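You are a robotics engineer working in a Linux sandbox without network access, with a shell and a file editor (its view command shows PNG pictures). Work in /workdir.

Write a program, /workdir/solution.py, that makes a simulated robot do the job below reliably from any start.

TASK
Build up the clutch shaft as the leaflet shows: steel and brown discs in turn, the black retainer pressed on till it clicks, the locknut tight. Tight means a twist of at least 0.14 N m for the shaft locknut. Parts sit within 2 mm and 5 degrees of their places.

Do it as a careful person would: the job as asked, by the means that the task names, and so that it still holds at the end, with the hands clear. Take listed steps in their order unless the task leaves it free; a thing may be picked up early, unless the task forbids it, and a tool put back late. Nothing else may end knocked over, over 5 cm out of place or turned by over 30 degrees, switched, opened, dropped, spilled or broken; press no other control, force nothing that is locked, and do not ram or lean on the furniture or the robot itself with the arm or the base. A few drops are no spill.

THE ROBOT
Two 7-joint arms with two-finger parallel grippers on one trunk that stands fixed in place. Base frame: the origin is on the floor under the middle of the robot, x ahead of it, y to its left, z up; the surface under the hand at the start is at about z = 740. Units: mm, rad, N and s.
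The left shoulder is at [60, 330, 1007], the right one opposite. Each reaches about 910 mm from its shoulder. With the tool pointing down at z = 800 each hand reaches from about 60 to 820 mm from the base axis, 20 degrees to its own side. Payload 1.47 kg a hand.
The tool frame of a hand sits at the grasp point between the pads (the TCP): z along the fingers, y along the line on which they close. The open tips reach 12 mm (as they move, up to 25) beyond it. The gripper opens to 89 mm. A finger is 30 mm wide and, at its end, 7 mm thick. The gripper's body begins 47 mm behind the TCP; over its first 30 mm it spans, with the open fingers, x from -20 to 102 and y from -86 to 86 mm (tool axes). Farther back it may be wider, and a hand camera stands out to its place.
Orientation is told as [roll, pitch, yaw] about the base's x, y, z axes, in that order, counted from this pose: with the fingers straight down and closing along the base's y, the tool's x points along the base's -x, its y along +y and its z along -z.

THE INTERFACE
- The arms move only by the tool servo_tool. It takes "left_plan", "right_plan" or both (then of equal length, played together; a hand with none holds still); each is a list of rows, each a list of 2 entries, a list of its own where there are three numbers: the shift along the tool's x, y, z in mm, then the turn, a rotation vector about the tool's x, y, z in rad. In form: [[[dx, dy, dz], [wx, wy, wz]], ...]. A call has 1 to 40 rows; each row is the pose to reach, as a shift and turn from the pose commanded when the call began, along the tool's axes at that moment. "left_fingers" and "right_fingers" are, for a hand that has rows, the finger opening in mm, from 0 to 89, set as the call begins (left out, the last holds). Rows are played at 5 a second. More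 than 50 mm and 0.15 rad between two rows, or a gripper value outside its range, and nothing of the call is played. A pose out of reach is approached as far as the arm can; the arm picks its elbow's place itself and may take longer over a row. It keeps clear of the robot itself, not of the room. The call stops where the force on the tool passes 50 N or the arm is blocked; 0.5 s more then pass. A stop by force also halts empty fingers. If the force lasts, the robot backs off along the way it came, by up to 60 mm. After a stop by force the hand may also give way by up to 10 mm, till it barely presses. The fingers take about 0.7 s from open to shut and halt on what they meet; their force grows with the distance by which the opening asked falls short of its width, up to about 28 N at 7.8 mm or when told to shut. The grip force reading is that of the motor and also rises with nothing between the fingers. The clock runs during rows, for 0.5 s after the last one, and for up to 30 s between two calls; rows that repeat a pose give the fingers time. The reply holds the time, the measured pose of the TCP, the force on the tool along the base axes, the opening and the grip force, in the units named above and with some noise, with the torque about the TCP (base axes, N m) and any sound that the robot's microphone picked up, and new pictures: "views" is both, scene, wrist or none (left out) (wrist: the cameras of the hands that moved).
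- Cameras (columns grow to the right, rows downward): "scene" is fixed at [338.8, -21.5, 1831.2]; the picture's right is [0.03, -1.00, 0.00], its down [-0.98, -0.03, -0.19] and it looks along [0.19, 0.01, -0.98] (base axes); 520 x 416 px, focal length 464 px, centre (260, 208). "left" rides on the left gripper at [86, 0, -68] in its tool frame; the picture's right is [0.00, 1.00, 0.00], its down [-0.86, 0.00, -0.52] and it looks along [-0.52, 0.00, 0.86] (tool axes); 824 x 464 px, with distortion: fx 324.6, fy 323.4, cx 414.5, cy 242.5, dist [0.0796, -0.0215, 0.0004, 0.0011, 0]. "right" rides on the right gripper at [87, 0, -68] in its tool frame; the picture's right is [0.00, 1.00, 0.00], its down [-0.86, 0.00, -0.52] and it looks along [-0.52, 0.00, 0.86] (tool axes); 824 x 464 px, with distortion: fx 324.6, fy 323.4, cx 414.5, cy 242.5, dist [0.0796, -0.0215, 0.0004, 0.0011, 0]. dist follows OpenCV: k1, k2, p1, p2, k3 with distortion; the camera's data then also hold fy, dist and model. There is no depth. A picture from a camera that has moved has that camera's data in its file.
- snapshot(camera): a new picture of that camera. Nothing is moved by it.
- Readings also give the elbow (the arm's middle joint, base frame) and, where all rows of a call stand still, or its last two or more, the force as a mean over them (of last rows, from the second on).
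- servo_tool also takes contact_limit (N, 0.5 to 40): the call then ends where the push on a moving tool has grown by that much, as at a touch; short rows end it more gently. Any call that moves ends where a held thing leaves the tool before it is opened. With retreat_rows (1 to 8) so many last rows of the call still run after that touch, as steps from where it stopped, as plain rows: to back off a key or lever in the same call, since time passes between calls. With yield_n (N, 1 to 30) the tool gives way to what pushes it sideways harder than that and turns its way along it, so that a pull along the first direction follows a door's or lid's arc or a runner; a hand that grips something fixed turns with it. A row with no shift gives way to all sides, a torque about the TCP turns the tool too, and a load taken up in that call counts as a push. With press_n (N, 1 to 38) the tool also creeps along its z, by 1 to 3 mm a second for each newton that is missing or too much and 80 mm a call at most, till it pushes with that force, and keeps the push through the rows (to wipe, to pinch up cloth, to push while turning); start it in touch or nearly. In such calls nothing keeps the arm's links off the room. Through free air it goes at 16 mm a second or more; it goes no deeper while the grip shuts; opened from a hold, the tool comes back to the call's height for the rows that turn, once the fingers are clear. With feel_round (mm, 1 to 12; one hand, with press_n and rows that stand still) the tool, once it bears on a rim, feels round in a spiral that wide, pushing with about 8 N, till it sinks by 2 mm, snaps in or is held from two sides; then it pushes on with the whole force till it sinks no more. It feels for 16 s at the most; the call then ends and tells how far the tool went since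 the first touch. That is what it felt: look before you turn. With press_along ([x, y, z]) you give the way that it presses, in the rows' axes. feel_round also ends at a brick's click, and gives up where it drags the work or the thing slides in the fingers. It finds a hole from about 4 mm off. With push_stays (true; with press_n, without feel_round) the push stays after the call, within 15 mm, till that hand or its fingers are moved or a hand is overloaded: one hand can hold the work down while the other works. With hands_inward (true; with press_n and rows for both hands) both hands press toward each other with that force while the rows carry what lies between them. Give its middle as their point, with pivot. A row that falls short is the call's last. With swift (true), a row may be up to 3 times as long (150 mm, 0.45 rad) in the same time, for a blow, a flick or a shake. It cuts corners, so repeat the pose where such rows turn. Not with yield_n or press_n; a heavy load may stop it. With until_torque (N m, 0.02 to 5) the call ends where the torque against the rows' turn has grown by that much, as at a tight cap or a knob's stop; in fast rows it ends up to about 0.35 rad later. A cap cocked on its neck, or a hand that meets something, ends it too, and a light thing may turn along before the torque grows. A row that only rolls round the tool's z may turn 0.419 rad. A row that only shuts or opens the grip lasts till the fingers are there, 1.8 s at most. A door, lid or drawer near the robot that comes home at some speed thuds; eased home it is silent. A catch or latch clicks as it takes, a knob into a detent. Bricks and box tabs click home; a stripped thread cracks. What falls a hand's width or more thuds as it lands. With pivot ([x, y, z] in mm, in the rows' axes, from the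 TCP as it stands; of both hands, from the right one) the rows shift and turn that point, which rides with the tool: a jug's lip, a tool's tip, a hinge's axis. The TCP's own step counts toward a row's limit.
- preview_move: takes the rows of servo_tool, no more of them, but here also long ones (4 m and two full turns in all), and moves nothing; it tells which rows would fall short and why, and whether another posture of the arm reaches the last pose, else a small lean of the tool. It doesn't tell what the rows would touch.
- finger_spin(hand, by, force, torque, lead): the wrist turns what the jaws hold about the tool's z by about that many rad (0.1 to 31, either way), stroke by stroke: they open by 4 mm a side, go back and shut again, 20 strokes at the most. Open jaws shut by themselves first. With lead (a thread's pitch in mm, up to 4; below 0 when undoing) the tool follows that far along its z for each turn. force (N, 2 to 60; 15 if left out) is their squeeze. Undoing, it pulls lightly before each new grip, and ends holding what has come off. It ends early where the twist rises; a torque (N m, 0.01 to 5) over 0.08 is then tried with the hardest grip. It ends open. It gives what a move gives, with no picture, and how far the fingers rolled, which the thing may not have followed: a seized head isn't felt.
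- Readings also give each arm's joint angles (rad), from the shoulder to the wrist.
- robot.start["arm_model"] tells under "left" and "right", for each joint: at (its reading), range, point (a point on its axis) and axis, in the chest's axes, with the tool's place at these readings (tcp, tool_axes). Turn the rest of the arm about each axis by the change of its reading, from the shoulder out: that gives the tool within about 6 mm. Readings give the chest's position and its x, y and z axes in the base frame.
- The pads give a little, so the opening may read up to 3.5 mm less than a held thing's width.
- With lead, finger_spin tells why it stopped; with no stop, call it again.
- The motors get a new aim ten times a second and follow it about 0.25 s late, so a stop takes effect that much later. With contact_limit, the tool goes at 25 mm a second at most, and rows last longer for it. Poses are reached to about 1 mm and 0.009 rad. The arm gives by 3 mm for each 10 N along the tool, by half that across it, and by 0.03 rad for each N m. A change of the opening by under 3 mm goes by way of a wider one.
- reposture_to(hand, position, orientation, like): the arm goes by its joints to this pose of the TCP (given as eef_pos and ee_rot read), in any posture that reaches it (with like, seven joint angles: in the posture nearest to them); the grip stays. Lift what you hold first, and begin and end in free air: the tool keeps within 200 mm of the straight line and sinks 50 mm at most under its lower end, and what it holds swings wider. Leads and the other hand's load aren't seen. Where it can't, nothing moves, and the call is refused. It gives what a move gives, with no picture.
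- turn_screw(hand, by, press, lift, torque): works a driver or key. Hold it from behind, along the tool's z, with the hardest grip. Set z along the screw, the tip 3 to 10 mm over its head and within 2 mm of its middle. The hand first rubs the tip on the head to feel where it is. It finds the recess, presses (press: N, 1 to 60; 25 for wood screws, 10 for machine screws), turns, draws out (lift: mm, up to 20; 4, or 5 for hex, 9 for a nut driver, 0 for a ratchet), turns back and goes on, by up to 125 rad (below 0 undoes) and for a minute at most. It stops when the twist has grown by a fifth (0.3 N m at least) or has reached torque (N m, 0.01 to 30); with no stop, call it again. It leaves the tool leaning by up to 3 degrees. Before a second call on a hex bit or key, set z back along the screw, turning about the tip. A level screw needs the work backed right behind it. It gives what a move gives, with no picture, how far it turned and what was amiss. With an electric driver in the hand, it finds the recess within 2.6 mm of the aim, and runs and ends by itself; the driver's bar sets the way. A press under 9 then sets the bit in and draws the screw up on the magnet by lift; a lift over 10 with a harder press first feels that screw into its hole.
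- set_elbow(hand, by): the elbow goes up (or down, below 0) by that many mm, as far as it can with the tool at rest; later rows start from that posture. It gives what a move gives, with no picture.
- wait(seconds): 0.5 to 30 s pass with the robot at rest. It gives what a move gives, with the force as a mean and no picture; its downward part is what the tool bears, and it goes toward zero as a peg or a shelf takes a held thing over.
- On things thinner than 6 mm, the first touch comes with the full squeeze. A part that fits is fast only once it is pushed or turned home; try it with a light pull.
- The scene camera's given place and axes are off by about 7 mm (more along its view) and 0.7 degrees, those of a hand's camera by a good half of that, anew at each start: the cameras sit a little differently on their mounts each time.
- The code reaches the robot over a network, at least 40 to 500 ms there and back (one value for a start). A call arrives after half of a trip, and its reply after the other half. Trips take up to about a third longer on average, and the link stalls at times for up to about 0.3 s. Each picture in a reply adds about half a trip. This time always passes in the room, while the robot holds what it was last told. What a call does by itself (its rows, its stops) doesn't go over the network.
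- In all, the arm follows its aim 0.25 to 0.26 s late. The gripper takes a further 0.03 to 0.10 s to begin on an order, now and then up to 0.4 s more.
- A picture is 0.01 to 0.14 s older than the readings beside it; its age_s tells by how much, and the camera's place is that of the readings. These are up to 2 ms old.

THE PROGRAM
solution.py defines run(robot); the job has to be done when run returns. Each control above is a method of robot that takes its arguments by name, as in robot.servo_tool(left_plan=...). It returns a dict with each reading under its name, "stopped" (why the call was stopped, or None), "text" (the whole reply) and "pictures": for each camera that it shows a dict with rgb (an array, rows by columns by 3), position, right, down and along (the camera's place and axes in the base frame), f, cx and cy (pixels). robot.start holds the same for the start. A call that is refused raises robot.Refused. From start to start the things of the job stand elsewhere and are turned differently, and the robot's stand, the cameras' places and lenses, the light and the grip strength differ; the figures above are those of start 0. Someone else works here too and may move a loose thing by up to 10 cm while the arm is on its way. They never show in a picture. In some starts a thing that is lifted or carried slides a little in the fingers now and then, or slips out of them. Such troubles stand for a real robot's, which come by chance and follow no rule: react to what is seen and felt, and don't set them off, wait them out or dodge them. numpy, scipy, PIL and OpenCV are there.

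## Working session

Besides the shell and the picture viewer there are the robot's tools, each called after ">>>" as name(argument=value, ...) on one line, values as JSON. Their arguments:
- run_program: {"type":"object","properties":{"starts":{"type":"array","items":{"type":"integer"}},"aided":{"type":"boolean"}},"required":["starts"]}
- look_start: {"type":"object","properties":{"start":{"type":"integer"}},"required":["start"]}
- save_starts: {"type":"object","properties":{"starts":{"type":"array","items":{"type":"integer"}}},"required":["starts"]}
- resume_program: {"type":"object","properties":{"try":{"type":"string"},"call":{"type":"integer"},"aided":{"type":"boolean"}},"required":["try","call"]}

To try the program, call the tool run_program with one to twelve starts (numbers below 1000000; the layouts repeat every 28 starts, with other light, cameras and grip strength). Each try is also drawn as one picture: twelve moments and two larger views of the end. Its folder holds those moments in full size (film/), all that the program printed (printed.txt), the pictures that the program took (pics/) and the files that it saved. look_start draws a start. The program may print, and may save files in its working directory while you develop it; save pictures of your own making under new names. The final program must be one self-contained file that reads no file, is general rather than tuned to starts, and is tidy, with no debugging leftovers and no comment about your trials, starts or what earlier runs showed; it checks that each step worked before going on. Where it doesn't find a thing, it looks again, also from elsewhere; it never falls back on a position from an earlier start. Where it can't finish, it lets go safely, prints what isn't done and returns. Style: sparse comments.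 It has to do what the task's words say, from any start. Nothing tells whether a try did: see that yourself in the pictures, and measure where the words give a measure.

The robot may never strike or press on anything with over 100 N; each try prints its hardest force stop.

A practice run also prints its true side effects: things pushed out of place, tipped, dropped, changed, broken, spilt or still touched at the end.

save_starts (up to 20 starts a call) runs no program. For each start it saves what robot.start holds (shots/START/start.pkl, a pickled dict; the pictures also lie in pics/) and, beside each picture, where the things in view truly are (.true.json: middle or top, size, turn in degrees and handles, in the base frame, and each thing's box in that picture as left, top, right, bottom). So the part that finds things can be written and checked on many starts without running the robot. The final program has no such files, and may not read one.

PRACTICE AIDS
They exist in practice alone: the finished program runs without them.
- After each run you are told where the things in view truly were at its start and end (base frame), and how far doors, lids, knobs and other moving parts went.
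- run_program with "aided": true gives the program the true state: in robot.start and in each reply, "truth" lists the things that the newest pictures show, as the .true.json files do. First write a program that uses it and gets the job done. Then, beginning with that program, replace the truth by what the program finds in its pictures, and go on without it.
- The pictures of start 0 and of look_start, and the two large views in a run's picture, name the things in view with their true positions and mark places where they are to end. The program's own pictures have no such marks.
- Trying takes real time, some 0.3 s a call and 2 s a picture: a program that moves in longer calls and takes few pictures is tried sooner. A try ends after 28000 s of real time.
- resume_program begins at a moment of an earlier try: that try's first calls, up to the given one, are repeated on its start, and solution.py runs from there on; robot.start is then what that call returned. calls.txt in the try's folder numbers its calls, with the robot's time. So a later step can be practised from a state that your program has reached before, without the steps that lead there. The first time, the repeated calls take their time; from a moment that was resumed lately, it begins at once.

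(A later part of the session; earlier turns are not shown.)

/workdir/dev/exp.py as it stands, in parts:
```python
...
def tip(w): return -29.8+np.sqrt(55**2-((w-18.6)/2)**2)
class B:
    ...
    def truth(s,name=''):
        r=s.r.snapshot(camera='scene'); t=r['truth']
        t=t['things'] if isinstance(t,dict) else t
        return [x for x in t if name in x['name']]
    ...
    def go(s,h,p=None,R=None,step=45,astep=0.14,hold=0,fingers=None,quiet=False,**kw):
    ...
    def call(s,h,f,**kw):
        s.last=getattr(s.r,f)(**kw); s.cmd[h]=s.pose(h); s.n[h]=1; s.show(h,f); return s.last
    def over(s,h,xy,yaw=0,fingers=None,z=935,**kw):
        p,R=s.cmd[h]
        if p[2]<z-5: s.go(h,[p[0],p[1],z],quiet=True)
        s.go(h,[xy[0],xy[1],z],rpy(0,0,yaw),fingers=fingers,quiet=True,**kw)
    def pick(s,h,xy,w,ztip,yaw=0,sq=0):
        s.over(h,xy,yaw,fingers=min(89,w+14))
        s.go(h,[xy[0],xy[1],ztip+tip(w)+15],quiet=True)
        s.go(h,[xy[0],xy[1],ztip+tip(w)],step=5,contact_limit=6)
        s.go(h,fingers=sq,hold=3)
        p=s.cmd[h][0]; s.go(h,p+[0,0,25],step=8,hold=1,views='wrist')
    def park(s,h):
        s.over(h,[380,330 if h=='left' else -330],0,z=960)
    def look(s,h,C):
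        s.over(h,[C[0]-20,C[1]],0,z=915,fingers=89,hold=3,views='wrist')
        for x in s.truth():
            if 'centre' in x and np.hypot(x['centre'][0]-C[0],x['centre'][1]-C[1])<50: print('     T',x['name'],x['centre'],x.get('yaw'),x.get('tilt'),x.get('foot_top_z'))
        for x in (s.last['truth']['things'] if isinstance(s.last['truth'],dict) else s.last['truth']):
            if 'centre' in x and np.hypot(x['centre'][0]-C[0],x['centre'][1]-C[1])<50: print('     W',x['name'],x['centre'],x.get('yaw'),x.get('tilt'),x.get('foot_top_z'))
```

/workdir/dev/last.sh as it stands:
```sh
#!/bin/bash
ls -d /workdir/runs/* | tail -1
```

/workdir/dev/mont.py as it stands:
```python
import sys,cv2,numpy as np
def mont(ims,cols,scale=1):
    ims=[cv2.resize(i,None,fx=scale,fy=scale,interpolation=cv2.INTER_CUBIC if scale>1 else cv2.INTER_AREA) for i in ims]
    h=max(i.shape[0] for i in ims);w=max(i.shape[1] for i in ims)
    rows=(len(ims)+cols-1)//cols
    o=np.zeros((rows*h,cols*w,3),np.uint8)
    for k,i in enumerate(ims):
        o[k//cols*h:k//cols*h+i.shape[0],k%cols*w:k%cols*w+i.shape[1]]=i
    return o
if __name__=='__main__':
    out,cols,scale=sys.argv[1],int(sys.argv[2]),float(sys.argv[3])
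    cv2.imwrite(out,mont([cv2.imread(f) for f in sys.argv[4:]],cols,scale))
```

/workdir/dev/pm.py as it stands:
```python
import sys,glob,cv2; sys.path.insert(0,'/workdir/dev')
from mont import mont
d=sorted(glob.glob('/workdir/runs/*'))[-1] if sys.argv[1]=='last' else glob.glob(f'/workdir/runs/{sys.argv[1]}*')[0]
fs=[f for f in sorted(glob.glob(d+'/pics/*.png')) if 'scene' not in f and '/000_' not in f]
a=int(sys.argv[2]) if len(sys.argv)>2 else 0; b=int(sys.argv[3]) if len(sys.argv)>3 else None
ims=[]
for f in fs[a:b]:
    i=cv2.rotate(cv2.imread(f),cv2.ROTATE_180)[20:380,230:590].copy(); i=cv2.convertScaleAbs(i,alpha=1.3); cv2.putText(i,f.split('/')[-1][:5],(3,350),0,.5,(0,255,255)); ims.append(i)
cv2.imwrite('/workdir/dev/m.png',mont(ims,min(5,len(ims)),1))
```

```bash
cd /workdir; grep -v '  T ' $(dev/last.sh)/printed.txt | grep -v 'W .*\(piston\|spring\)'| cut -c1-220; python3 dev/pm.py last
```

```text
  94.4 l go [684.1   5.8 796.2] -> [684.4, 5.2, 795.4] [-0.003, 0.0, 0.386] F [-0.7, 0.2, 0.5] T [-0.02, -0.01, 0.0] w 52.1 0.2 
  96.3 l go [684.2   5.8 796.1] -> [684.7, 5.5, 795.9] [-0.005, -0.002, 0.388] F [-0.3, 0.4, 0.3] T [0.01, 0.02, 0.03] w 38.0 27.2 
  97.9 l go [684.1   5.8 821.1] -> [683.9, 5.6, 821.2] [-0.005, -0.002, 0.388] F [-0.2, -1.0, -1.6] T [-0.02, 0.02, -0.02] w 38.0 28.1 
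 102.1 l go [554.4 -19.4 919.9] -> [555.1, -19.7, 919.4] [0.0, -0.002, 0.527] F [-0.1, 0.7, -1.0] T [0.0, -0.02, -0.02] w 38.0 28.1 
 107.8 l go [554.2 -19.5 847. ] -> [553.8, -19.9, 846.8] [0.0, -0.002, 0.525] F [0.4, 0.3, -1.4] T [0.01, 0.01, 0.03] w 38.0 28.4 
 109.6 l go [554.2 -19.5 847. ] -> [553.8, -19.9, 846.8] [0.0, -0.002, 0.525] F [0.4, -0.3, -0.5] T [0.0, 0.04, 0.01] w 42.3 0.0 
     W splined hub [554.0, -19.0, 809.0] 150.0 0 [794.0, 823.0]
     W clutch basket [554.0, -19.0, 811.0] -90.0 0 [752.0, 870.0]
 118.9 l go [639.9 185.  777.2] -> [639.5, 184.6, 776.6] [-0.001, -0.004, 0.0] F [0.7, 0.0, -0.2] T [-0.02, 0.02, -0.01] w 81.6 0.1 
 120.5 l go [639.9 184.9 777.3] -> [639.9, 184.7, 777.4] [-0.001, -0.005, 0.0] F [-0.5, 0.2, 0.7] T [-0.02, -0.03, 0.0] w 67.9 28.3 
 122.2 l go [640.  184.9 802.3] -> [640.4, 184.4, 802.6] [-0.001, -0.005, 0.0] F [1.2, -0.5, -0.6] T [0.0, 0.0, -0.01] w 67.9 27.5 
 128.0 l go [554.2 -19.4 850. ] -> [553.3, -19.1, 850.4] [-0.001, -0.005, 0.0] F [-0.1, 0.8, -0.1] T [-0.01, 0.0, 0.02] w 67.9 27.5 
 130.4 l go [554.3 -19.4 825. ] -> [555.2, -19.1, 839.0] [0.0, -0.005, 0.0] F [0.3, 0.9, -0.1] T [0.03, 0.0, -0.02] w 67.9 28.2 stopped in row 8 (left hand): touch
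 132.1 l go [554.3 -19.5 839. ] -> [554.9, -20.2, 839.0] [-0.001, -0.005, 0.0] F [-0.3, -0.2, 0.3] T [-0.02, 0.01, -0.03] w 73.4 0.1 
     W splined hub [554.0, -19.0, 809.0] 150.0 0 [794.0, 823.0]
     W lugged steel disc [554.0, -20.0, 794.0] -90.0 0 [793.0, 796.0]
     W clutch basket [554.0, -19.0, 811.0] -90.0 0 [752.0, 870.0]
 145.2 r go [ 640.  -224.8  781.5] -> [639.8, -224.3, 781.0] [0.0, 0.0, 0.002] F [0.6, 1.4, 0.2] T [-0.03, 0.01, -0.01] w 68.7 0.2 
 147.4 r go [ 639.9 -224.7  781.4] -> [639.9, -224.4, 781.1] [0.0, 0.0, 0.002] F [0.3, 0.9, 0.5] T [-0.07, -0.01, 0.02] w 55.3 28.2 
 149.1 r go [ 640.  -224.7  806.3] -> [640.0, -224.5, 806.1] [0.0, 0.0, 0.002] F [0.0, -0.3, 0.3] T [-0.01, 0.01, 0.0] w 55.3 27.5 
 154.1 r go [554.3 -19.5 855. ] -> [554.3, -20.3, 855.3] [0.0, 0.0, 0.002] F [0.2, -0.1, -0.5] T [0.03, -0.03, -0.03] w 55.3 28.0 
 156.5 r go [554.3 -19.4 835. ] -> [555.1, -19.6, 843.0] [0.0, 0.0, 0.002] F [0.8, -0.1, 0.3] T [0.01, -0.02, 0.0] w 55.3 27.6 stopped in row 8 (right hand): touch
 159.0 r go [554.3 -19.4 843. ] -> [554.1, -19.2, 843.1] [0.0, 0.0, 0.002] F [0.3, 0.9, -0.5] T [0.01, 0.02, 0.05] w 61.2 0.0 
     W splined hub [554.0, -19.0, 809.0] 150.0 0 [794.0, 823.0]
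     W lugged steel disc [554.0, -20.0, 794.0] -90.0 0 [793.0, 796.0]
     W brown sintered disc [554.0, -20.0, 818.0] -90.0 17 [807.0, 830.0]
     W clutch basket [554.0, -19.0, 811.0] -90.0 0 [752.0, 870.0]
 172.8 l go [710.  285.  777.4] -> [710.3, 284.6, 777.7] [-0.002, -0.003, -0.003] F [0.0, 0.1, -0.3] T [0.01, -0.02, 0.01] w 81.7 0.0 
 174.7 l go [710.1 284.9 777.4] -> [710.2, 284.5, 777.7] [-0.002, -0.003, -0.003] F [0.5, -0.1, 0.1] T [-0.01, -0.01, -0.01] w 68.1 27.5 
 176.4 l go [709.9 284.9 802.4] -> [709.0, 284.9, 802.1] [-0.002, -0.003, -0.003] F [0.1, 0.0, 0.0] T [-0.01, 0.0, 0.02] w 68.1 28.0 
 182.8 l go [554.2 -19.5 850. ] -> [553.7, -20.1, 849.6] [-0.002, -0.003, -0.003] F [-0.1, 0.8, -1.5] T [-0.02, 0.01, 0.01] w 68.1 28.2 
 185.1 l go [554.3 -19.4 835. ] -> [553.7, -19.2, 838.8] [0.0, -0.003, -0.003] F [0.8, -1.5, 0.5] T [-0.02, -0.01, 0.03] w 68.1 28.5 stopped in row 8 (left hand): touch
 186.8 l go [554.2 -19.4 838.8] -> [553.7, -19.2, 838.8] [0.0, -0.003, -0.003] F [-1.0, 0.5, 0.3] T [-0.02, 0.0, -0.02] w 73.7 0.1 
     W splined hub [554.0, -19.0, 809.0] 150.0 0 [794.0, 823.0]
     W lugged steel disc [554.0, -20.0, 794.0] -90.0 0 [793.0, 796.0]
     W brown sintered disc [554.0, -20.0, 797.0] -91.0 0 [796.0, 799.0]
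     W lugged steel disc [553.0, -19.0, 800.0] -90.0 0 [799.0, 802.0]
     W clutch basket [554.0, -19.0, 811.0] -90.0 0 [752.0, 870.0]
 199.0 r go [ 710.  -325.   781.7] -> [709.8, -324.9, 782.6] [0.0, 0.0, 0.002] F [0.0, 0.4, 0.9] T [0.0, 0.0, 0.01] w 68.8 0.0 
 200.9 r go [ 710.  -325.   781.9] -> [709.8, -325.0, 782.9] [0.0, -0.002, 0.002] F [-0.3, 0.4, -0.4] T [0.02, 0.01, 0.01] w 55.2 27.8 
 202.6 r go [ 710.  -325.   806.9] -> [710.1, -324.9, 807.4] [0.0, -0.002, 0.002] F [0.0, 0.1, -0.7] T [-0.03, -0.03, 0.0] w 55.2 28.1 
 207.6 r go [554.3 -19.3 855. ] -> [554.6, -18.6, 854.6] [0.0, -0.002, 0.002] F [0.2, -0.4, -0.1] T [0.03, 0.0, 0.01] w 55.2 27.5 
 210.4 r go [554.3 -19.4 835. ] -> [554.4, -19.0, 843.4] [0.0, 0.0, 0.002] F [-0.2, -0.8, 1.3] T [-0.04, 0.02, 0.0] w 55.2 27.6 stopped in row 10 (right hand): touch
 212.1 r go [554.3 -19.4 843.4] -> [554.1, -19.4, 843.2] [0.0, 0.0, 0.002] F [-1.5, 0.1, 0.4] T [0.0, -0.03, -0.01] w 61.1 0.1 
     W splined hub [554.0, -19.0, 809.0] 150.0 0 [794.0, 823.0]
     W lugged steel disc [554.0, -20.0, 794.0] -90.0 0 [793.0, 796.0]
     W brown sintered disc [554.0, -19.0, 797.0] -91.0 0 [796.0, 799.0]
     W lugged steel disc [554.0, -19.0, 800.0] -90.0 0 [799.0, 802.0]
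     W brown sintered disc [554.0, -19.0, 803.0] -90.0 0 [802.0, 805.0]
     W clutch basket [554.0, -19.0, 811.0] -90.0 0 [752.0, 870.0]
```

View /workdir/dev/m.png

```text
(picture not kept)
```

```bash
cd /workdir
cat dev/exp.py > solution.py; cat >> solution.py <<'E'
def run(robot):
    b=B(robot); C=[554.3,-19.4]; h='left'; d=np.radians
    b.pick(h,[710,85],68,760)
    b.over(h,C); b.go(h,C+[850],hold=1)
    b.go(h,C+[835],step=2,contact_limit=3)
    b.go(h,fingers=74,hold=3)
    b.park(h)
    h='right'
    b.pick(h,[710,-125],55,761)
    b.over(h,C); b.go(h,C+[855],hold=1)
    b.go(h,C+[835],step=2,contact_limit=3)
    b.go(h,fingers=61,hold=3)
    b.look(h,C); b.park(h)
    h='left'
    b.pick(h,[733,185],68,764)
    b.over(h,C); b.go(h,C+[855],hold=1)
    b.go(h,C+[830],step=2,contact_limit=3,views='wrist')
    b.go(h,fingers=74,hold=3)
    b.look(h,C); b.park(h)
    h='right'
    for xy,w,zt,z0,seat in [([530,-145],28,759.5,761,823),([629,-309],51,758,752,826),([476,-206],32,754,752,842)]:
        b.pick(h,xy,w,zt)
        off=zt+tip(w)-z0
        b.over(h,C); b.go(h,C+[876+off],hold=1,views='wrist')
        b.go(h,C+[seat+off-2],step=3,contact_limit=5)
        b.go(h,fingers=w+6,hold=3)
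        b.look(h,C)
    b.pick(h,[535,-239],22,757,yaw=d(-24))
    off=757+tip(22)-752
    b.over(h,C); b.go(h,C+[876+off],hold=1,views='wrist')
    b.go(h,C+[860+off],step=1,contact_limit=4,views='wrist')
    print(b.last['text'])
E
```

```text
(no output)
```

>>> resume_program(try="008_start2", call=126, aided=true)

```text
start 2: the program ran to its end; ended at 381 s after 93 calls; force stops 0; side effects: cs nut is still touched; picture: runs/009_start2/film.png
truly, at the start (base frame, mm): clutch piston middle [441.0, 101.0, 751.0], turned -115.0 degrees; green return spring middle [597.0, 281.0, 759.0], turned -16.0 degrees; splined hub middle [684.0, 6.0, 766.0], turned 142.0 degrees; lugged steel disc middle [710.0, 85.0, 762.0], turned -90.0 degrees; brown sintered disc middle [710.0, -125.0, 762.0], turned -90.0 degrees; lugged steel disc middle [640.0, 185.0, 762.0], turned -90.0 degrees; brown sintered disc middle [640.0, -225.0, 762.0], turned -90.0 degrees; lugged steel disc middle [710.0, 285.0, 762.0], turned -90.0 degrees; brown sintered disc middle [710.0, -325.0, 762.0], turned -90.0 degrees; thick backing disc middle [733.0, 185.0, 765.0], turned -90.0 degrees; brass thrust washer middle [530.0, -145.0, 762.0], turned -90.0 degrees; clutch pinion middle [629.0, -309.0, 760.0], turned 129.0 degrees; blue sealed bearing middle [476.0, -206.0, 757.0], turned 12.0 degrees; black spring retainer middle [500.0, 288.0, 756.0], turned -130.0 degrees; shaft locknut middle [535.0, -239.0, 759.0], turned -114.0 degrees; clutch basket middle [555.0, -20.0, 811.0], turned -90.0 degrees
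truly, at the end (base frame, mm): splined hub middle [554.0, -19.0, 809.0], turned 150.0 degrees; lugged steel disc middle [554.0, -19.0, 806.0], turned -91.0 degrees; brown sintered disc middle [554.0, -19.0, 809.0], turned -91.0 degrees; lugged steel disc middle [554.0, -20.0, 794.0], turned -90.0 degrees; lugged steel disc middle [554.0, -19.0, 800.0], turned -91.0 degrees; thick backing disc middle [554.0, -19.0, 814.0], turned -89.0 degrees; brass thrust washer middle [554.0, -19.0, 825.0], turned -79.0 degrees; clutch pinion middle [554.0, -19.0, 834.0], turned 129.0 degrees; blue sealed bearing middle [555.0, -19.0, 847.0], turned 13.0 degrees; shaft locknut middle [554.0, -19.0, 869.0], turned -90.0 degrees; clutch basket middle [554.0, -19.0, 811.0], turned -90.0 degrees; clutch kit board middle [625.0, -20.0, 751.0], turned -90.0 degrees; clutch leaflet middle [885.0, -20.0, 873.0], turned -90.0 degrees; teal t-shirt middle [372.0, 703.0, 794.0], its own corners (two of the hem, then the upper outer ends) [[432.0, 709.0, 746.0], [421.0, 735.0, 745.0], [453.0, 703.0, 758.0], [411.0, 798.0, 783.0]], the middle of its top edge [353.0, 752.0, 848.0], 10% lying open; grey laundry tote middle [480.0, 690.0, 782.0], turned -180.0 degrees; red t-shirt middle [590.0, 681.0, 796.0], its own corners (two of the hem, then the upper outer ends) [[650.0, 618.0, 745.0], [644.0, 666.0, 746.0], [593.0, 800.0, 745.0], [685.0, 681.0, 745.0]], the middle of its top edge [584.0, 749.0, 817.0], 12% lying open
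42.0]
     T blue sealed bearing [555.0, -19.0, 847.0] 13.0 0 [842.0, 852.0]
     T clutch basket [554.0, -19.0, 811.0] -90.0 0 [752.0, 870.0]
     W splined hub [554.0, -19.0, 809.0] 150.0 0 [794.0, 823.0]
     W lugged steel disc [555.0, -19.0, 806.0] -91.0 0 [804.0, 807.0]
     W brown sintered disc [555.0, -19.0, 809.0] -91.0 0 [807.0, 810.0]
     W lugged steel disc [554.0, -20.0, 794.0] -90.0 0 [793.0, 796.0]
     W lugged steel disc [555.0, -19.0, 800.0] -91.0 0 [798.0, 801.0]
     W thick backing disc [554.0, -19.0, 814.0] -89.0 0 [810.0, 818.0]
     W brass thrust washer [554.0, -19.0, 825.0] -79.0 0 [823.0, 826.0]
     W clutch pinion [554.0, -19.0, 834.0] 129.0 0 [826.0, 842.0]
     W blue sealed bearing [555.0, -19.0, 847.0] 13.0 0 [842.0, 852.0]
     W clutch basket [554.0, -19.0, 811.0] -90.0 0 [752.0, 870.0]
 367.8 r go [ 535.1 -239.1  782.2] -> [535.5, -239.7, 782.7] [-0.003, -0.003, -0.413] F [-0.6, -0.2, -0.2] T [-0.07, 0.03, -0.01] w 35.6 0.1 
 369.4 r go [ 535.1 -239.2  782.3] -> [535.3, -239.6, 782.5] [-0.003, -0.001, -0.422] F [0.2, 0.4, -0.1] T [0.0, 0.01, 0.02] w 24.2 28.0 
 371.1 r go [ 535.1 -239.3  807.4] -> [535.5, -240.0, 808.4] [-0.003, -0.003, -0.422] F [0.1, 0.2, -0.6] T [0.01, 0.01, -0.01] w 24.2 28.0 
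 376.7 r go [554.4 -19.2 906.2] -> [555.1, -18.2, 906.4] [-0.003, 0.002, -0.001] F [-1.1, 0.4, -0.6] T [-0.05, -0.01, 0.01] w 24.2 27.7 
 380.7 r go [554.3 -19.4 890.2] -> [554.7, -19.3, 892.6] [-0.003, 0.0, -0.003] F [1.6, 0.6, -0.7] T [0.0, -0.06, 0.01] w 24.2 27.9 stopped in row 15 (right hand): touch
time_s: 380.7
left_eef_pos: [380.0, 328.6, 961.1]
left_ee_rot: [0.0, -0.002, 0.004]
left_contact_force: [0.3, 0.0, -0.3]
left_torque: [0.02, 0.02, -0.03]
left_grip_width: 88.7
left_grasp_force: 0.0
left_joint angles: [0.44, -0.555, -0.384, 2.532, -0.22, 1.14, -2.936]
left_elbow: [-32.3, 399.7, 1280.7]
right_eef_pos: [554.7, -19.3, 892.6]
right_ee_rot: [-0.003, 0.0, -0.003]
right_contact_force: [1.6, 0.6, -0.7]
right_torque: [0.0, -0.06, 0.01]
right_grip_width: 24.2
right_grasp_force: 27.9
right_joint angles: [2.793, -0.976, -1.791, 1.59, -0.969, 1.382, -2.026]
right_elbow: [311.5, -363.9, 1163.7]
right joints allow a turn about the tool's z of: [5.236, -1.047]
chest position: [0.1, -0.0, 1007.0]
chest axes: [[1.0, 0.0, -0.0001], [0.0, 1.0, 0.0], [0.0001, 0.0, 1.0]]
stopped in row 15 (right hand): the force on the tool changed by as much as was asked; the commanded pose now lies on the row's line, as far along as the tool got
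```

```bash
cd /workdir; tail -2 runs/008_start2/calls.txt; grep -v '^     T ' $(dev/last.sh)/printed.txt | grep -v 'W .*\(piston\|spring\|basket\|hub\|steel\)'| cut -c1-220; python3 dev/pm.py last
```

```text
125 216.1 s servo_tool
126 218.3 s servo_tool
 226.2 l go [710.2  85.  779.6] -> [711.0, 84.9, 780.2] [0.0, -0.003, -0.004] F [-0.1, 0.0, -0.6] T [0.0, 0.02, 0.0] w 82.0 0.0 
 228.9 l go [710.2  85.1 779.7] -> [709.9, 85.4, 780.5] [0.0, -0.004, 0.005] F [0.2, 0.1, -0.4] T [-0.02, 0.01, 0.01] w 67.8 27.4 
 230.6 l go [710.2  85.1 804.8] -> [710.5, 85.3, 805.0] [0.0, -0.004, 0.005] F [0.2, 0.1, -0.4] T [-0.01, 0.0, 0.01] w 67.8 27.9 
 236.4 l go [554.3 -19.3 849.8] -> [554.2, -18.3, 848.4] [0.002, -0.002, 0.003] F [-0.3, -0.5, -1.8] T [0.0, -0.07, -0.01] w 67.8 27.8 
 238.7 l go [554.3 -19.4 835. ] -> [555.3, -19.2, 839.0] [0.002, -0.002, 0.003] F [0.1, -0.7, -0.1] T [0.04, 0.0, 0.01] w 67.8 27.4 stopped in row 8 (left hand): touch
 240.4 l go [554.4 -19.3 839. ] -> [555.3, -19.1, 839.1] [0.002, -0.002, 0.003] F [0.5, 0.5, -0.4] T [0.02, 0.01, -0.01] w 73.7 0.0 
 249.5 r go [ 710.  -125.2  782.6] -> [710.0, -126.0, 781.1] [-0.003, 0.007, 0.002] F [-0.1, 0.2, -0.3] T [0.0, 0.01, 0.03] w 68.6 0.0 
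 251.1 r go [ 710.  -125.3  782.5] -> [710.2, -125.5, 782.0] [-0.003, 0.007, 0.002] F [-0.2, -0.5, -0.5] T [-0.01, 0.02, 0.02] w 55.3 27.6 
 252.8 r go [ 710.1 -125.4  807.5] -> [710.6, -125.6, 807.7] [-0.004, 0.005, 0.002] F [0.8, 0.5, -0.7] T [0.01, 0.03, -0.03] w 55.3 28.0 
 257.2 r go [554.4 -19.3 854.9] -> [555.5, -18.8, 854.5] [-0.003, 0.002, 0.0] F [0.0, 0.1, 0.3] T [-0.04, 0.0, -0.06] w 55.3 27.8 
 259.4 r go [554.3 -19.4 835. ] -> [554.4, -18.7, 843.1] [-0.003, 0.004, 0.0] F [-0.4, -0.2, 0.3] T [0.0, -0.01, -0.03] w 55.3 27.7 stopped in row 8 (right hand): touch
 261.3 r go [554.3 -19.4 843.1] -> [554.2, -19.6, 843.1] [-0.003, 0.004, 0.0] F [-0.1, -0.4, 0.2] T [-0.01, -0.01, 0.02] w 61.3 0.1 
     W brown sintered disc [554.0, -19.0, 809.0] -90.0 0 [807.0, 810.0]
     W brown sintered disc [554.0, -19.0, 797.0] -91.0 0 [796.0, 799.0]
     W brown sintered disc [554.0, -19.0, 803.0] -90.0 0 [801.0, 804.0]
 273.0 l go [733.  185.1 783.4] -> [733.1, 185.6, 783.8] [0.002, 0.0, 0.004] F [-0.3, 0.6, -1.1] T [-0.02, -0.02, 0.0] w 81.7 0.0 
 274.7 l go [733.  185.1 783.4] -> [732.9, 185.6, 783.4] [0.0, -0.002, 0.004] F [-0.9, -0.4, -0.6] T [-0.02, 0.0, -0.02] w 68.3 27.9 
 276.4 l go [733.  185.2 808.4] -> [733.1, 185.3, 808.3] [0.0, -0.002, 0.004] F [0.3, 0.3, -0.4] T [0.01, -0.01, -0.05] w 68.3 27.6 
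 281.4 l go [554.4 -19.4 854.8] -> [555.0, -19.3, 853.4] [0.002, 0.0, 0.004] F [-0.6, 1.0, -2.1] T [0.0, 0.02, 0.05] w 68.3 27.5 
 283.6 l go [554.3 -19.4 830. ] -> [554.2, -20.1, 844.4] [0.002, 0.0, 0.004] F [0.1, -0.4, -1.2] T [-0.02, 0.02, -0.02] w 68.3 27.5 stopped in row 8 (left hand): touch
 285.4 l go [554.5 -19.5 844.4] -> [555.6, -20.3, 844.5] [0.002, 0.0, 0.004] F [-0.2, -0.7, 0.2] T [-0.03, -0.03, 0.01] w 74.2 0.1 
     W brown sintered disc [555.0, -19.0, 809.0] -91.0 0 [807.0, 810.0]
     W thick backing disc [554.0, -19.0, 814.0] -89.0 0 [810.0, 818.0]
 297.2 r go [ 529.9 -145.   784.6] -> [529.1, -145.2, 785.3] [-0.002, 0.002, 0.001] F [0.5, 0.4, 0.1] T [0.0, 0.01, 0.0] w 41.7 0.0 
 299.9 r go [ 529.9 -145.   784.6] -> [529.8, -144.7, 785.0] [-0.002, 0.003, 0.001] F [-0.2, -0.4, 0.7] T [-0.02, -0.02, -0.04] w 27.9 28.1 
 301.6 r go [ 529.9 -144.9  809.7] -> [529.7, -144.3, 810.4] [-0.002, 0.002, 0.001] F [0.0, 0.1, -0.2] T [-0.03, 0.02, 0.0] w 27.9 27.9 
 306.8 r go [554.4 -19.3 899.5] -> [555.0, -18.7, 899.2] [-0.002, 0.002, 0.0] F [0.6, 0.3, 0.4] T [-0.05, 0.02, 0.01] w 27.9 27.8 
 309.7 r go [554.3 -19.4 844.5] -> [554.2, -18.8, 874.4] [-0.002, 0.003, 0.0] F [0.4, 0.3, -0.4] T [0.01, 0.02, 0.0] w 27.9 27.3 stopped in row 11 (right hand): touch
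 311.4 r go [554.3 -19.3 874.4] -> [554.3, -18.8, 874.5] [-0.002, 0.003, 0.0] F [-0.6, 0.3, 0.1] T [-0.03, -0.01, 0.0] w 34.1 0.0 
     W brown sintered disc [555.0, -19.0, 809.0] -91.0 0 [807.0, 810.0]
     W thick backing disc [554.0, -19.0, 814.0] -89.0 0 [810.0, 818.0]
     W brass thrust washer [554.0, -19.0, 825.0] -79.0 0 [823.0, 826.0]
 320.2 r go [ 629.  -309.   780.8] -> [629.2, -309.2, 781.2] [-0.002, 0.003, 0.0] F [-0.2, 0.2, -0.1] T [0.01, -0.01, 0.02] w 64.8 0.1 
 321.9 r go [ 629.1 -309.   780.9] -> [629.3, -308.8, 781.6] [0.0, 0.003, 0.0] F [-0.1, 0.4, 0.1] T [0.05, 0.0, -0.01] w 50.5 28.0 
 323.5 r go [ 629.1 -309.1  806. ] -> [629.0, -309.9, 806.7] [0.0, 0.002, 0.0] F [-0.1, 0.1, -2.3] T [-0.02, 0.03, 0.0] w 50.5 27.7 
 328.2 r go [554.3 -19.4 904.8] -> [554.0, -19.8, 903.7] [-0.002, 0.003, 0.0] F [0.8, 0.5, -2.4] T [0.05, 0.0, -0.01] w 50.5 28.1 
 332.9 r go [554.3 -19.4 852.8] -> [554.2, -19.4, 855.7] [-0.002, 0.003, 0.0] F [0.0, 0.1, -2.5] T [-0.03, -0.03, 0.0] w 50.5 28.2 stopped in row 18 (right hand): touch
 334.9 r go [554.3 -19.4 855.7] -> [554.3, -19.3, 855.8] [0.0, 0.003, 0.0] F [0.4, 0.5, -0.2] T [0.01, 0.02, -0.02] w 56.7 0.1 
     W brown sintered disc [555.0, -19.0, 809.0] -91.0 0 [807.0, 810.0]
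     W thick backing disc [554.0, -19.0, 814.0] -89.0 0 [810.0, 818.0]
     W brass thrust washer [554.0, -19.0, 825.0] -79.0 0 [823.0, 826.0]
     W clutch pinion [554.0, -19.0, 834.0] 129.0 0 [826.0, 842.0]
 345.0 r go [ 476.  -206.1  778.9] -> [475.8, -206.7, 779.6] [-0.002, 0.002, 0.0] F [-0.9, 0.3, -0.8] T [0.02, 0.02, -0.03] w 45.8 0.0 
 347.1 r go [ 476.  -206.2  779. ] -> [475.8, -206.7, 779.9] [-0.002, 0.0, 0.0] F [0.2, -0.6, 0.4] T [0.01, -0.01, -0.01] w 31.3 27.7 
 348.8 r go [ 475.9 -206.2  804.1] -> [475.5, -206.5, 804.4] [-0.002, 0.0, 0.0] F [-0.3, 0.1, -0.4] T [0.03, 0.01, 0.02] w 31.3 27.9 
 352.9 r go [554.2 -19.5 902.9] -> [553.3, -20.2, 903.5] [-0.002, 0.0, 0.0] F [0.5, -0.1, -0.8] T [0.01, 0.02, 0.02] w 31.3 27.9 
 356.4 r go [554.3 -19.4 866.8] -> [554.1, -19.1, 870.5] [-0.002, 0.0, 0.0] F [-0.5, 0.2, -0.1] T [0.02, 0.01, 0.03] w 31.3 27.9 stopped in row 13 (right hand): touch
 358.1 r go [554.3 -19.4 870.5] -> [554.1, -19.1, 870.5] [-0.002, 0.0, 0.0] F [-1.2, -0.2, -0.1] T [-0.01, 0.02, -0.01] w 38.0 0.0 
     W brown sintered disc [555.0, -19.0, 809.0] -91.0 0 [807.0, 810.0]
     W thick backing disc [554.0, -19.0, 814.0] -89.0 0 [810.0, 818.0]
     W brass thrust washer [554.0, -19.0, 825.0] -79.0 0 [823.0, 826.0]
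     W clutch pinion [554.0, -19.0, 834.0] 129.0 0 [826.0, 842.0]
     W blue sealed bearing [555.0, -19.0, 847.0] 13.0 0 [842.0, 852.0]
 367.8 r go [ 535.1 -239.1  782.2] -> [535.5, -239.7, 782.7] [-0.003, -0.003, -0.413] F [-0.6, -0.2, -0.2] T [-0.07, 0.03, -0.01] w 35.6 0.1 
 369.4 r go [ 535.1 -239.2  782.3] -> [535.3, -239.6, 782.5] [-0.003, -0.001, -0.422] F [0.2, 0.4, -0.1] T [0.0, 0.01, 0.02] w 24.2 28.0 
 371.1 r go [ 535.1 -239.3  807.4] -> [535.5, -240.0, 808.4] [-0.003, -0.003, -0.422] F [0.1, 0.2, -0.6] T [0.01, 0.01, -0.01] w 24.2 28.0 
 376.7 r go [554.4 -19.2 906.2] -> [555.1, -18.2, 906.4] [-0.003, 0.002, -0.001] F [-1.1, 0.4, -0.6] T [-0.05, -0.01, 0.01] w 24.2 27.7 
 380.7 r go [554.3 -19.4 890.2] -> [554.7, -19.3, 892.6] [-0.003, 0.0, -0.003] F [1.6, 0.6, -0.7] T [0.0, -0.06, 0.01] w 24.2 27.9 stopped in row 15 (right hand): touch
time_s: 380.7
left_eef_pos: [380.0, 328.6, 961.1]
left_ee_rot: [0.0, -0.002, 0.004]
left_contact_force: [0.3, 0.0, -0.3]
left_torque: [0.02, 0.02, -0.03]
left_grip_width: 88.7
left_grasp_force: 0.0
left_joint angles: [0.44, -0.555, -0.384, 2.532, -0.22, 1.14, -2.936]
left_elbow: [-32.3, 399.7, 1280.7]
right_eef_pos: [554.7, -19.3, 892.6]
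right_ee_rot: [-0.003, 0.0, -0.003]
right_contact_force: [1.6, 0.6, -0.7]
right_torque: [0.0, -0.06, 0.01]
right_grip_width: 24.2
right_grasp_force: 27.9
right_joint angles: [2.793, -0.976, -1.791, 1.59, -0.969, 1.382, -2.026]
right_elbow: [311.5, -363.9, 1163.7]
right joints allow a turn about the tool's z of: [5.236, -1.047]
chest position: [0.1, -0.0, 1007.0]
chest axes: [[1.0, 0.0, -0.0001], [0.0, 1.0, 0.0], [0.0001, 0.0, 1.0]]
stopped in row 15 (right hand): the force on the tool changed by as much as was asked; the commanded pose now lies on the row's line, as far along as the tool got
```

View /workdir/dev/m.png

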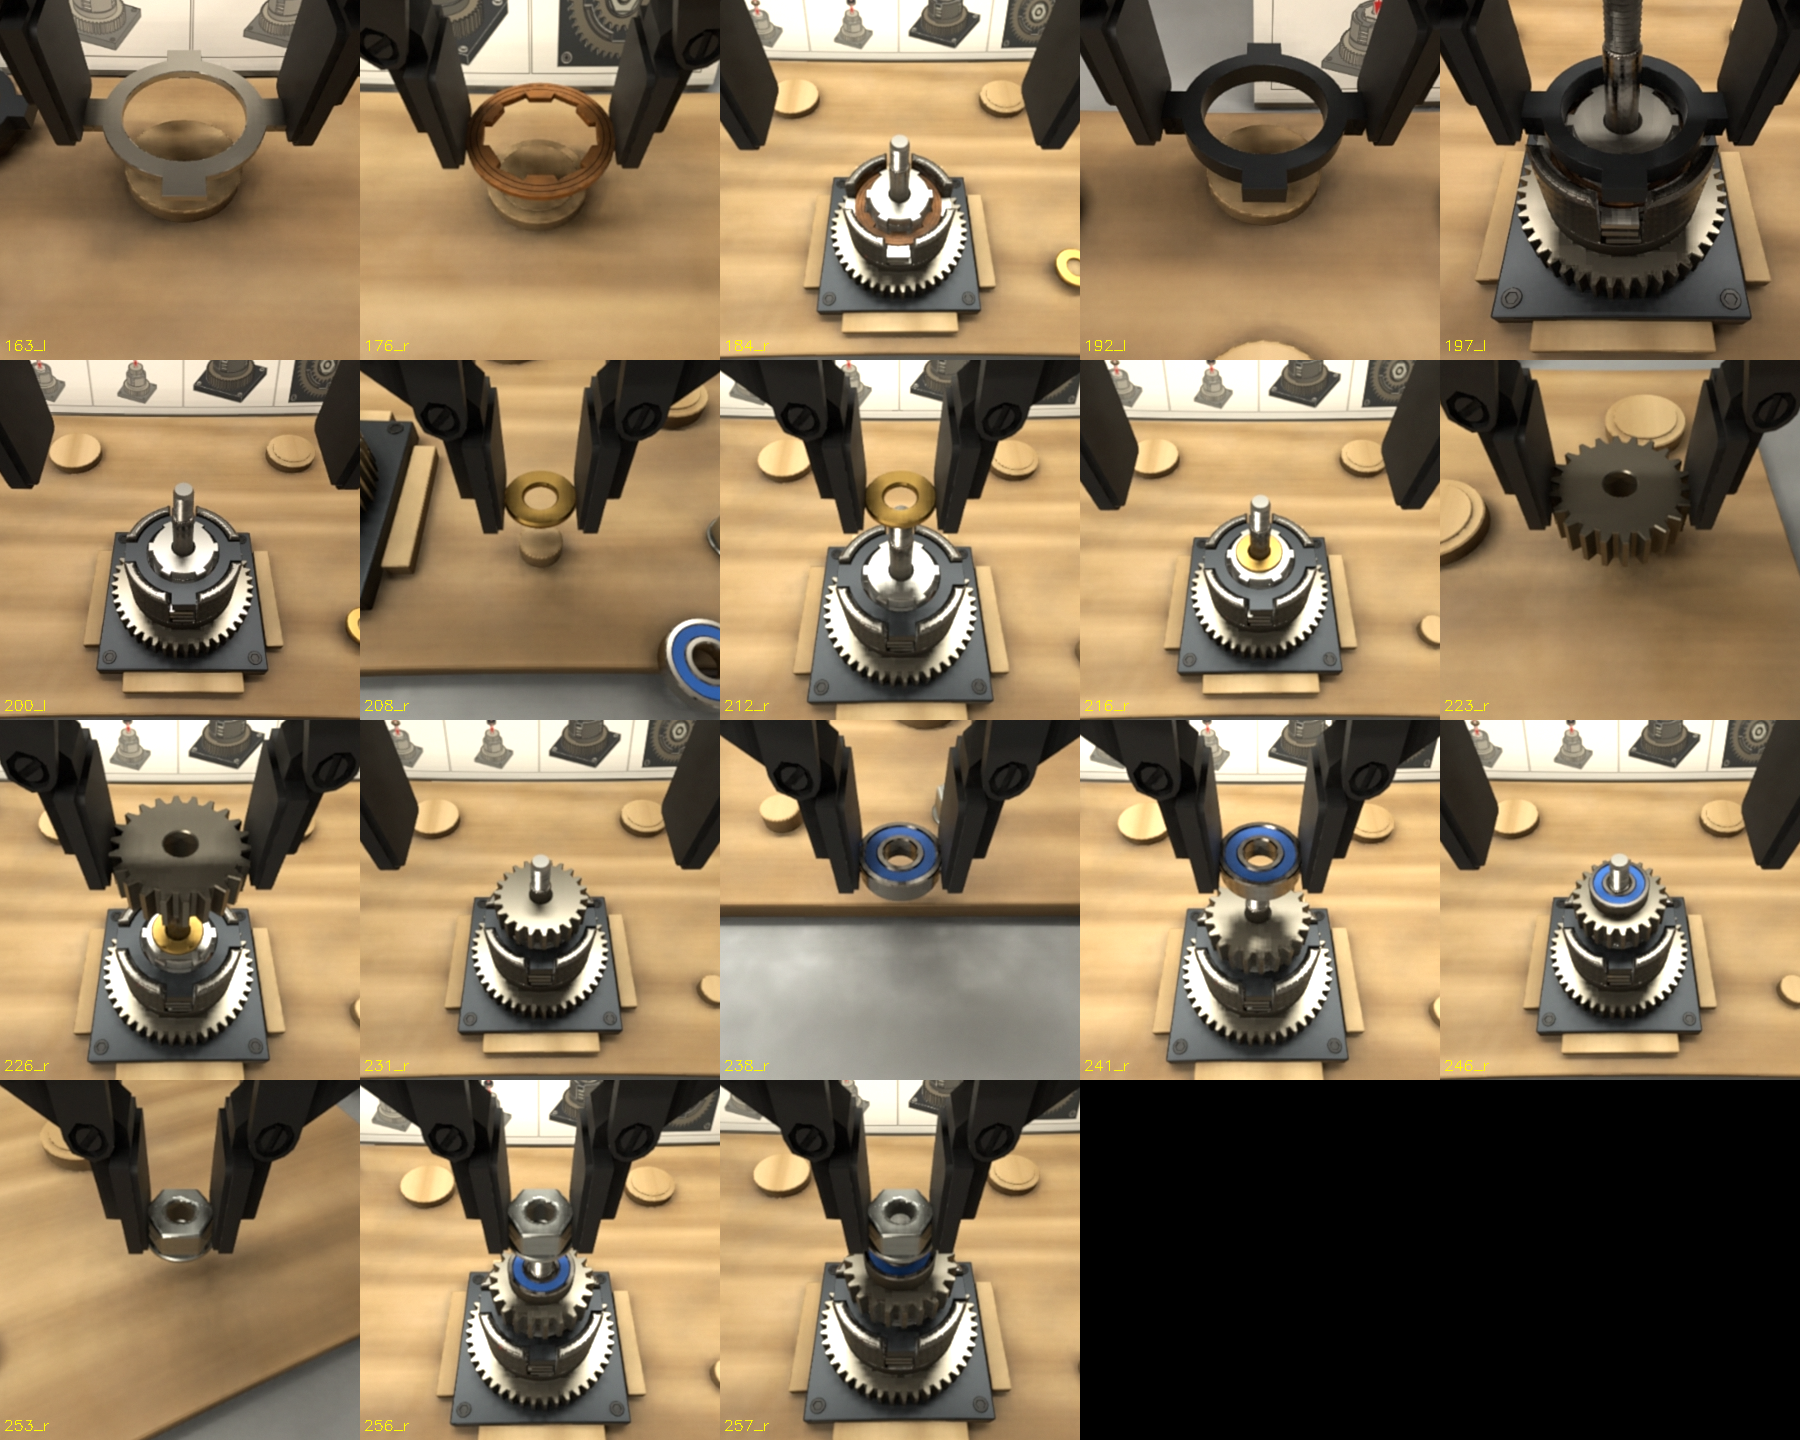

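```bash
cd /workdir
tail -1 runs/009_start2/calls.txt; cat dev/exp.py > solution.py; cat >> solution.py <<'E'
def run(robot):
    b=B(robot); C=[554.3,-19.4]; h='right'; d=np.radians
    def nut():
        print([(x['centre'],x['yaw'],x['tilt'],x['foot_top_z']) for x in b.truth('nut')+b.truth('basket')])
    for k in range(6):
        r=b.call(h,'finger_spin',hand=h,by=12,lead=1.5,torque=0.25)
        b.go(h,views='wrist',quiet=True)
        print([(x['name'],x['centre'],x['yaw'],x['tilt'],x['foot_top_z']) for x in b.last['truth'] if 'nut' in x['name'] or 'bask' in x['name']] if isinstance(b.last['truth'],list) else b.last['truth'].keys())
    b.look(h,C)
E
```

```text
219 380.7 s servo_tool
```

>>> resume_program(try="009_start2", call=219, aided=true)

```text
start 2: the program ran to its end; ended at 566 s after 15 calls; force stops 0; side effects: none; picture: runs/010_start2/film.png
truly, at the start (base frame, mm): clutch piston middle [441.0, 101.0, 751.0], turned -115.0 degrees; green return spring middle [597.0, 281.0, 759.0], turned -16.0 degrees; splined hub middle [684.0, 6.0, 766.0], turned 142.0 degrees; lugged steel disc middle [710.0, 85.0, 762.0], turned -90.0 degrees; brown sintered disc middle [710.0, -125.0, 762.0], turned -90.0 degrees; lugged steel disc middle [640.0, 185.0, 762.0], turned -90.0 degrees; brown sintered disc middle [640.0, -225.0, 762.0], turned -90.0 degrees; lugged steel disc middle [710.0, 285.0, 762.0], turned -90.0 degrees; brown sintered disc middle [710.0, -325.0, 762.0], turned -90.0 degrees; thick backing disc middle [733.0, 185.0, 765.0], turned -90.0 degrees; brass thrust washer middle [530.0, -145.0, 762.0], turned -90.0 degrees; clutch pinion middle [629.0, -309.0, 760.0], turned 129.0 degrees; blue sealed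 bearing middle [476.0, -206.0, 757.0], turned 12.0 degrees; black spring retainer middle [500.0, 288.0, 756.0], turned -130.0 degrees; shaft locknut middle [535.0, -239.0, 759.0], turned -114.0 degrees; clutch basket middle [555.0, -20.0, 811.0], turned -90.0 degrees
truly, at the end (base frame, mm): splined hub middle [554.0, -19.0, 809.0], turned 150.0 degrees; lugged steel disc middle [554.0, -19.0, 806.0], turned -91.0 degrees; brown sintered disc middle [554.0, -19.0, 809.0], turned -91.0 degrees; lugged steel disc middle [554.0, -20.0, 794.0], turned -90.0 degrees; lugged steel disc middle [554.0, -19.0, 800.0], turned -91.0 degrees; brown sintered disc middle [554.0, -19.0, 803.0], turned -91.0 degrees; thick backing disc middle [554.0, -19.0, 814.0], turned -89.0 degrees; clutch pinion middle [554.0, -19.0, 834.0], turned 129.0 degrees; blue sealed bearing middle [554.0, -19.0, 847.0], turned 13.0 degrees; shaft locknut middle [554.0, -19.0, 860.0], turned -90.0 degrees; clutch basket middle [554.0, -19.0, 811.0], turned -90.0 degrees; clutch kit board middle [625.0, -20.0, 751.0], turned -90.0 degrees; clutch leaflet middle [885.0, -20.0, 873.0], turned -90.0 degrees; teal t-shirt middle [372.0, 703.0, 794.0], its own corners (two of the hem, then the upper outer ends) [[432.0, 709.0, 746.0], [421.0, 735.0, 745.0], [453.0, 703.0, 758.0], [411.0, 798.0, 783.0]], the middle of its top edge [353.0, 752.0, 848.0], 10% lying open; grey laundry tote middle [480.0, 690.0, 782.0], turned -180.0 degrees; red t-shirt middle [590.0, 681.0, 796.0], its own corners (two of the hem, then the upper outer ends) [[650.0, 618.0, 745.0], [644.0, 666.0, 746.0], [593.0, 800.0, 745.0], [685.0, 681.0, 745.0]], the middle of its top edge [584.0, 749.0, 817.0], 12% lying open
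 stopped: the twist at the wrist rose to the torque asked for
[('shaft locknut', [554.0, -19.0, 860.0], -90.0, 0, [853.0, 867.0]), ('clutch basket', [554.0, -19.0, 811.0], -90.0, 0, [752.0, 870.0])]
 547.3 r finger_spin -> [554.5, -18.6, 884.1] [-0.014, -0.023, -2.11] F [-0.3, 0.2, 0.2] T [-0.01, 0.02, 0.0] w 37.1 0.1 fingers rolled: 0.017 | strokes: 2 | stopped: the twist at the wrist rose to the torque asked for
[('shaft locknut', [554.0, -19.0, 860.0], -90.0, 0, [853.0, 867.0]), ('clutch basket', [554.0, -19.0, 811.0], -90.0, 0, [752.0, 870.0])]
 559.4 r finger_spin -> [554.6, -18.4, 884.2] [-0.011, -0.023, -2.108] F [0.2, 0.2, 0.7] T [0.02, -0.02, 0.02] w 37.1 0.0 fingers rolled: 0.017 | strokes: 2 | stopped: the twist at the wrist rose to the torque asked for
[('shaft locknut', [554.0, -19.0, 860.0], -90.0, 0, [853.0, 867.0]), ('clutch basket', [554.0, -19.0, 811.0], -90.0, 0, [752.0, 870.0])]
     T splined hub [554.0, -19.0, 809.0] 150.0 0 [794.0, 823.0]
     T lugged steel disc [554.0, -19.0, 806.0] -91.0 0 [804.0, 807.0]
     T brown sintered disc [554.0, -19.0, 809.0] -91.0 0 [807.0, 810.0]
     T lugged steel disc [554.0, -20.0, 794.0] -90.0 0 [793.0, 796.0]
     T lugged steel disc [554.0, -19.0, 800.0] -91.0 0 [798.0, 801.0]
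     T brown sintered disc [554.0, -19.0, 803.0] -91.0 0 [801.0, 804.0]
     T thick backing disc [554.0, -19.0, 814.0] -89.0 0 [810.0, 818.0]
     T clutch pinion [554.0, -19.0, 834.0] 129.0 0 [826.0, 842.0]
     T blue sealed bearing [554.0, -19.0, 847.0] 13.0 0 [842.0, 852.0]
     T shaft locknut [554.0, -19.0, 860.0] -90.0 0 [853.0, 867.0]
     T clutch basket [554.0, -19.0, 811.0] -90.0 0 [752.0, 870.0]
     W splined hub [554.0, -19.0, 809.0] 150.0 0 [794.0, 823.0]
     W lugged steel disc [554.0, -19.0, 806.0] -91.0 0 [804.0, 807.0]
     W brown sintered disc [554.0, -19.0, 809.0] -91.0 0 [807.0, 810.0]
     W lugged steel disc [554.0, -20.0, 794.0] -90.0 0 [793.0, 796.0]
     W lugged steel disc [554.0, -19.0, 800.0] -91.0 0 [798.0, 801.0]
     W brown sintered disc [554.0, -19.0, 803.0] -91.0 0 [801.0, 804.0]
     W thick backing disc [554.0, -19.0, 814.0] -89.0 0 [810.0, 818.0]
     W brass thrust washer [554.0, -19.0, 825.0] -79.0 0 [823.0, 826.0]
     W clutch pinion [554.0, -19.0, 834.0] 129.0 0 [826.0, 842.0]
     W blue sealed bearing [554.0, -19.0, 847.0] 13.0 0 [842.0, 852.0]
     W shaft locknut [554.0, -19.0, 860.0] -90.0 0 [853.0, 867.0]
     W clutch basket [554.0, -19.0, 811.0] -90.0 0 [752.0, 870.0]
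```

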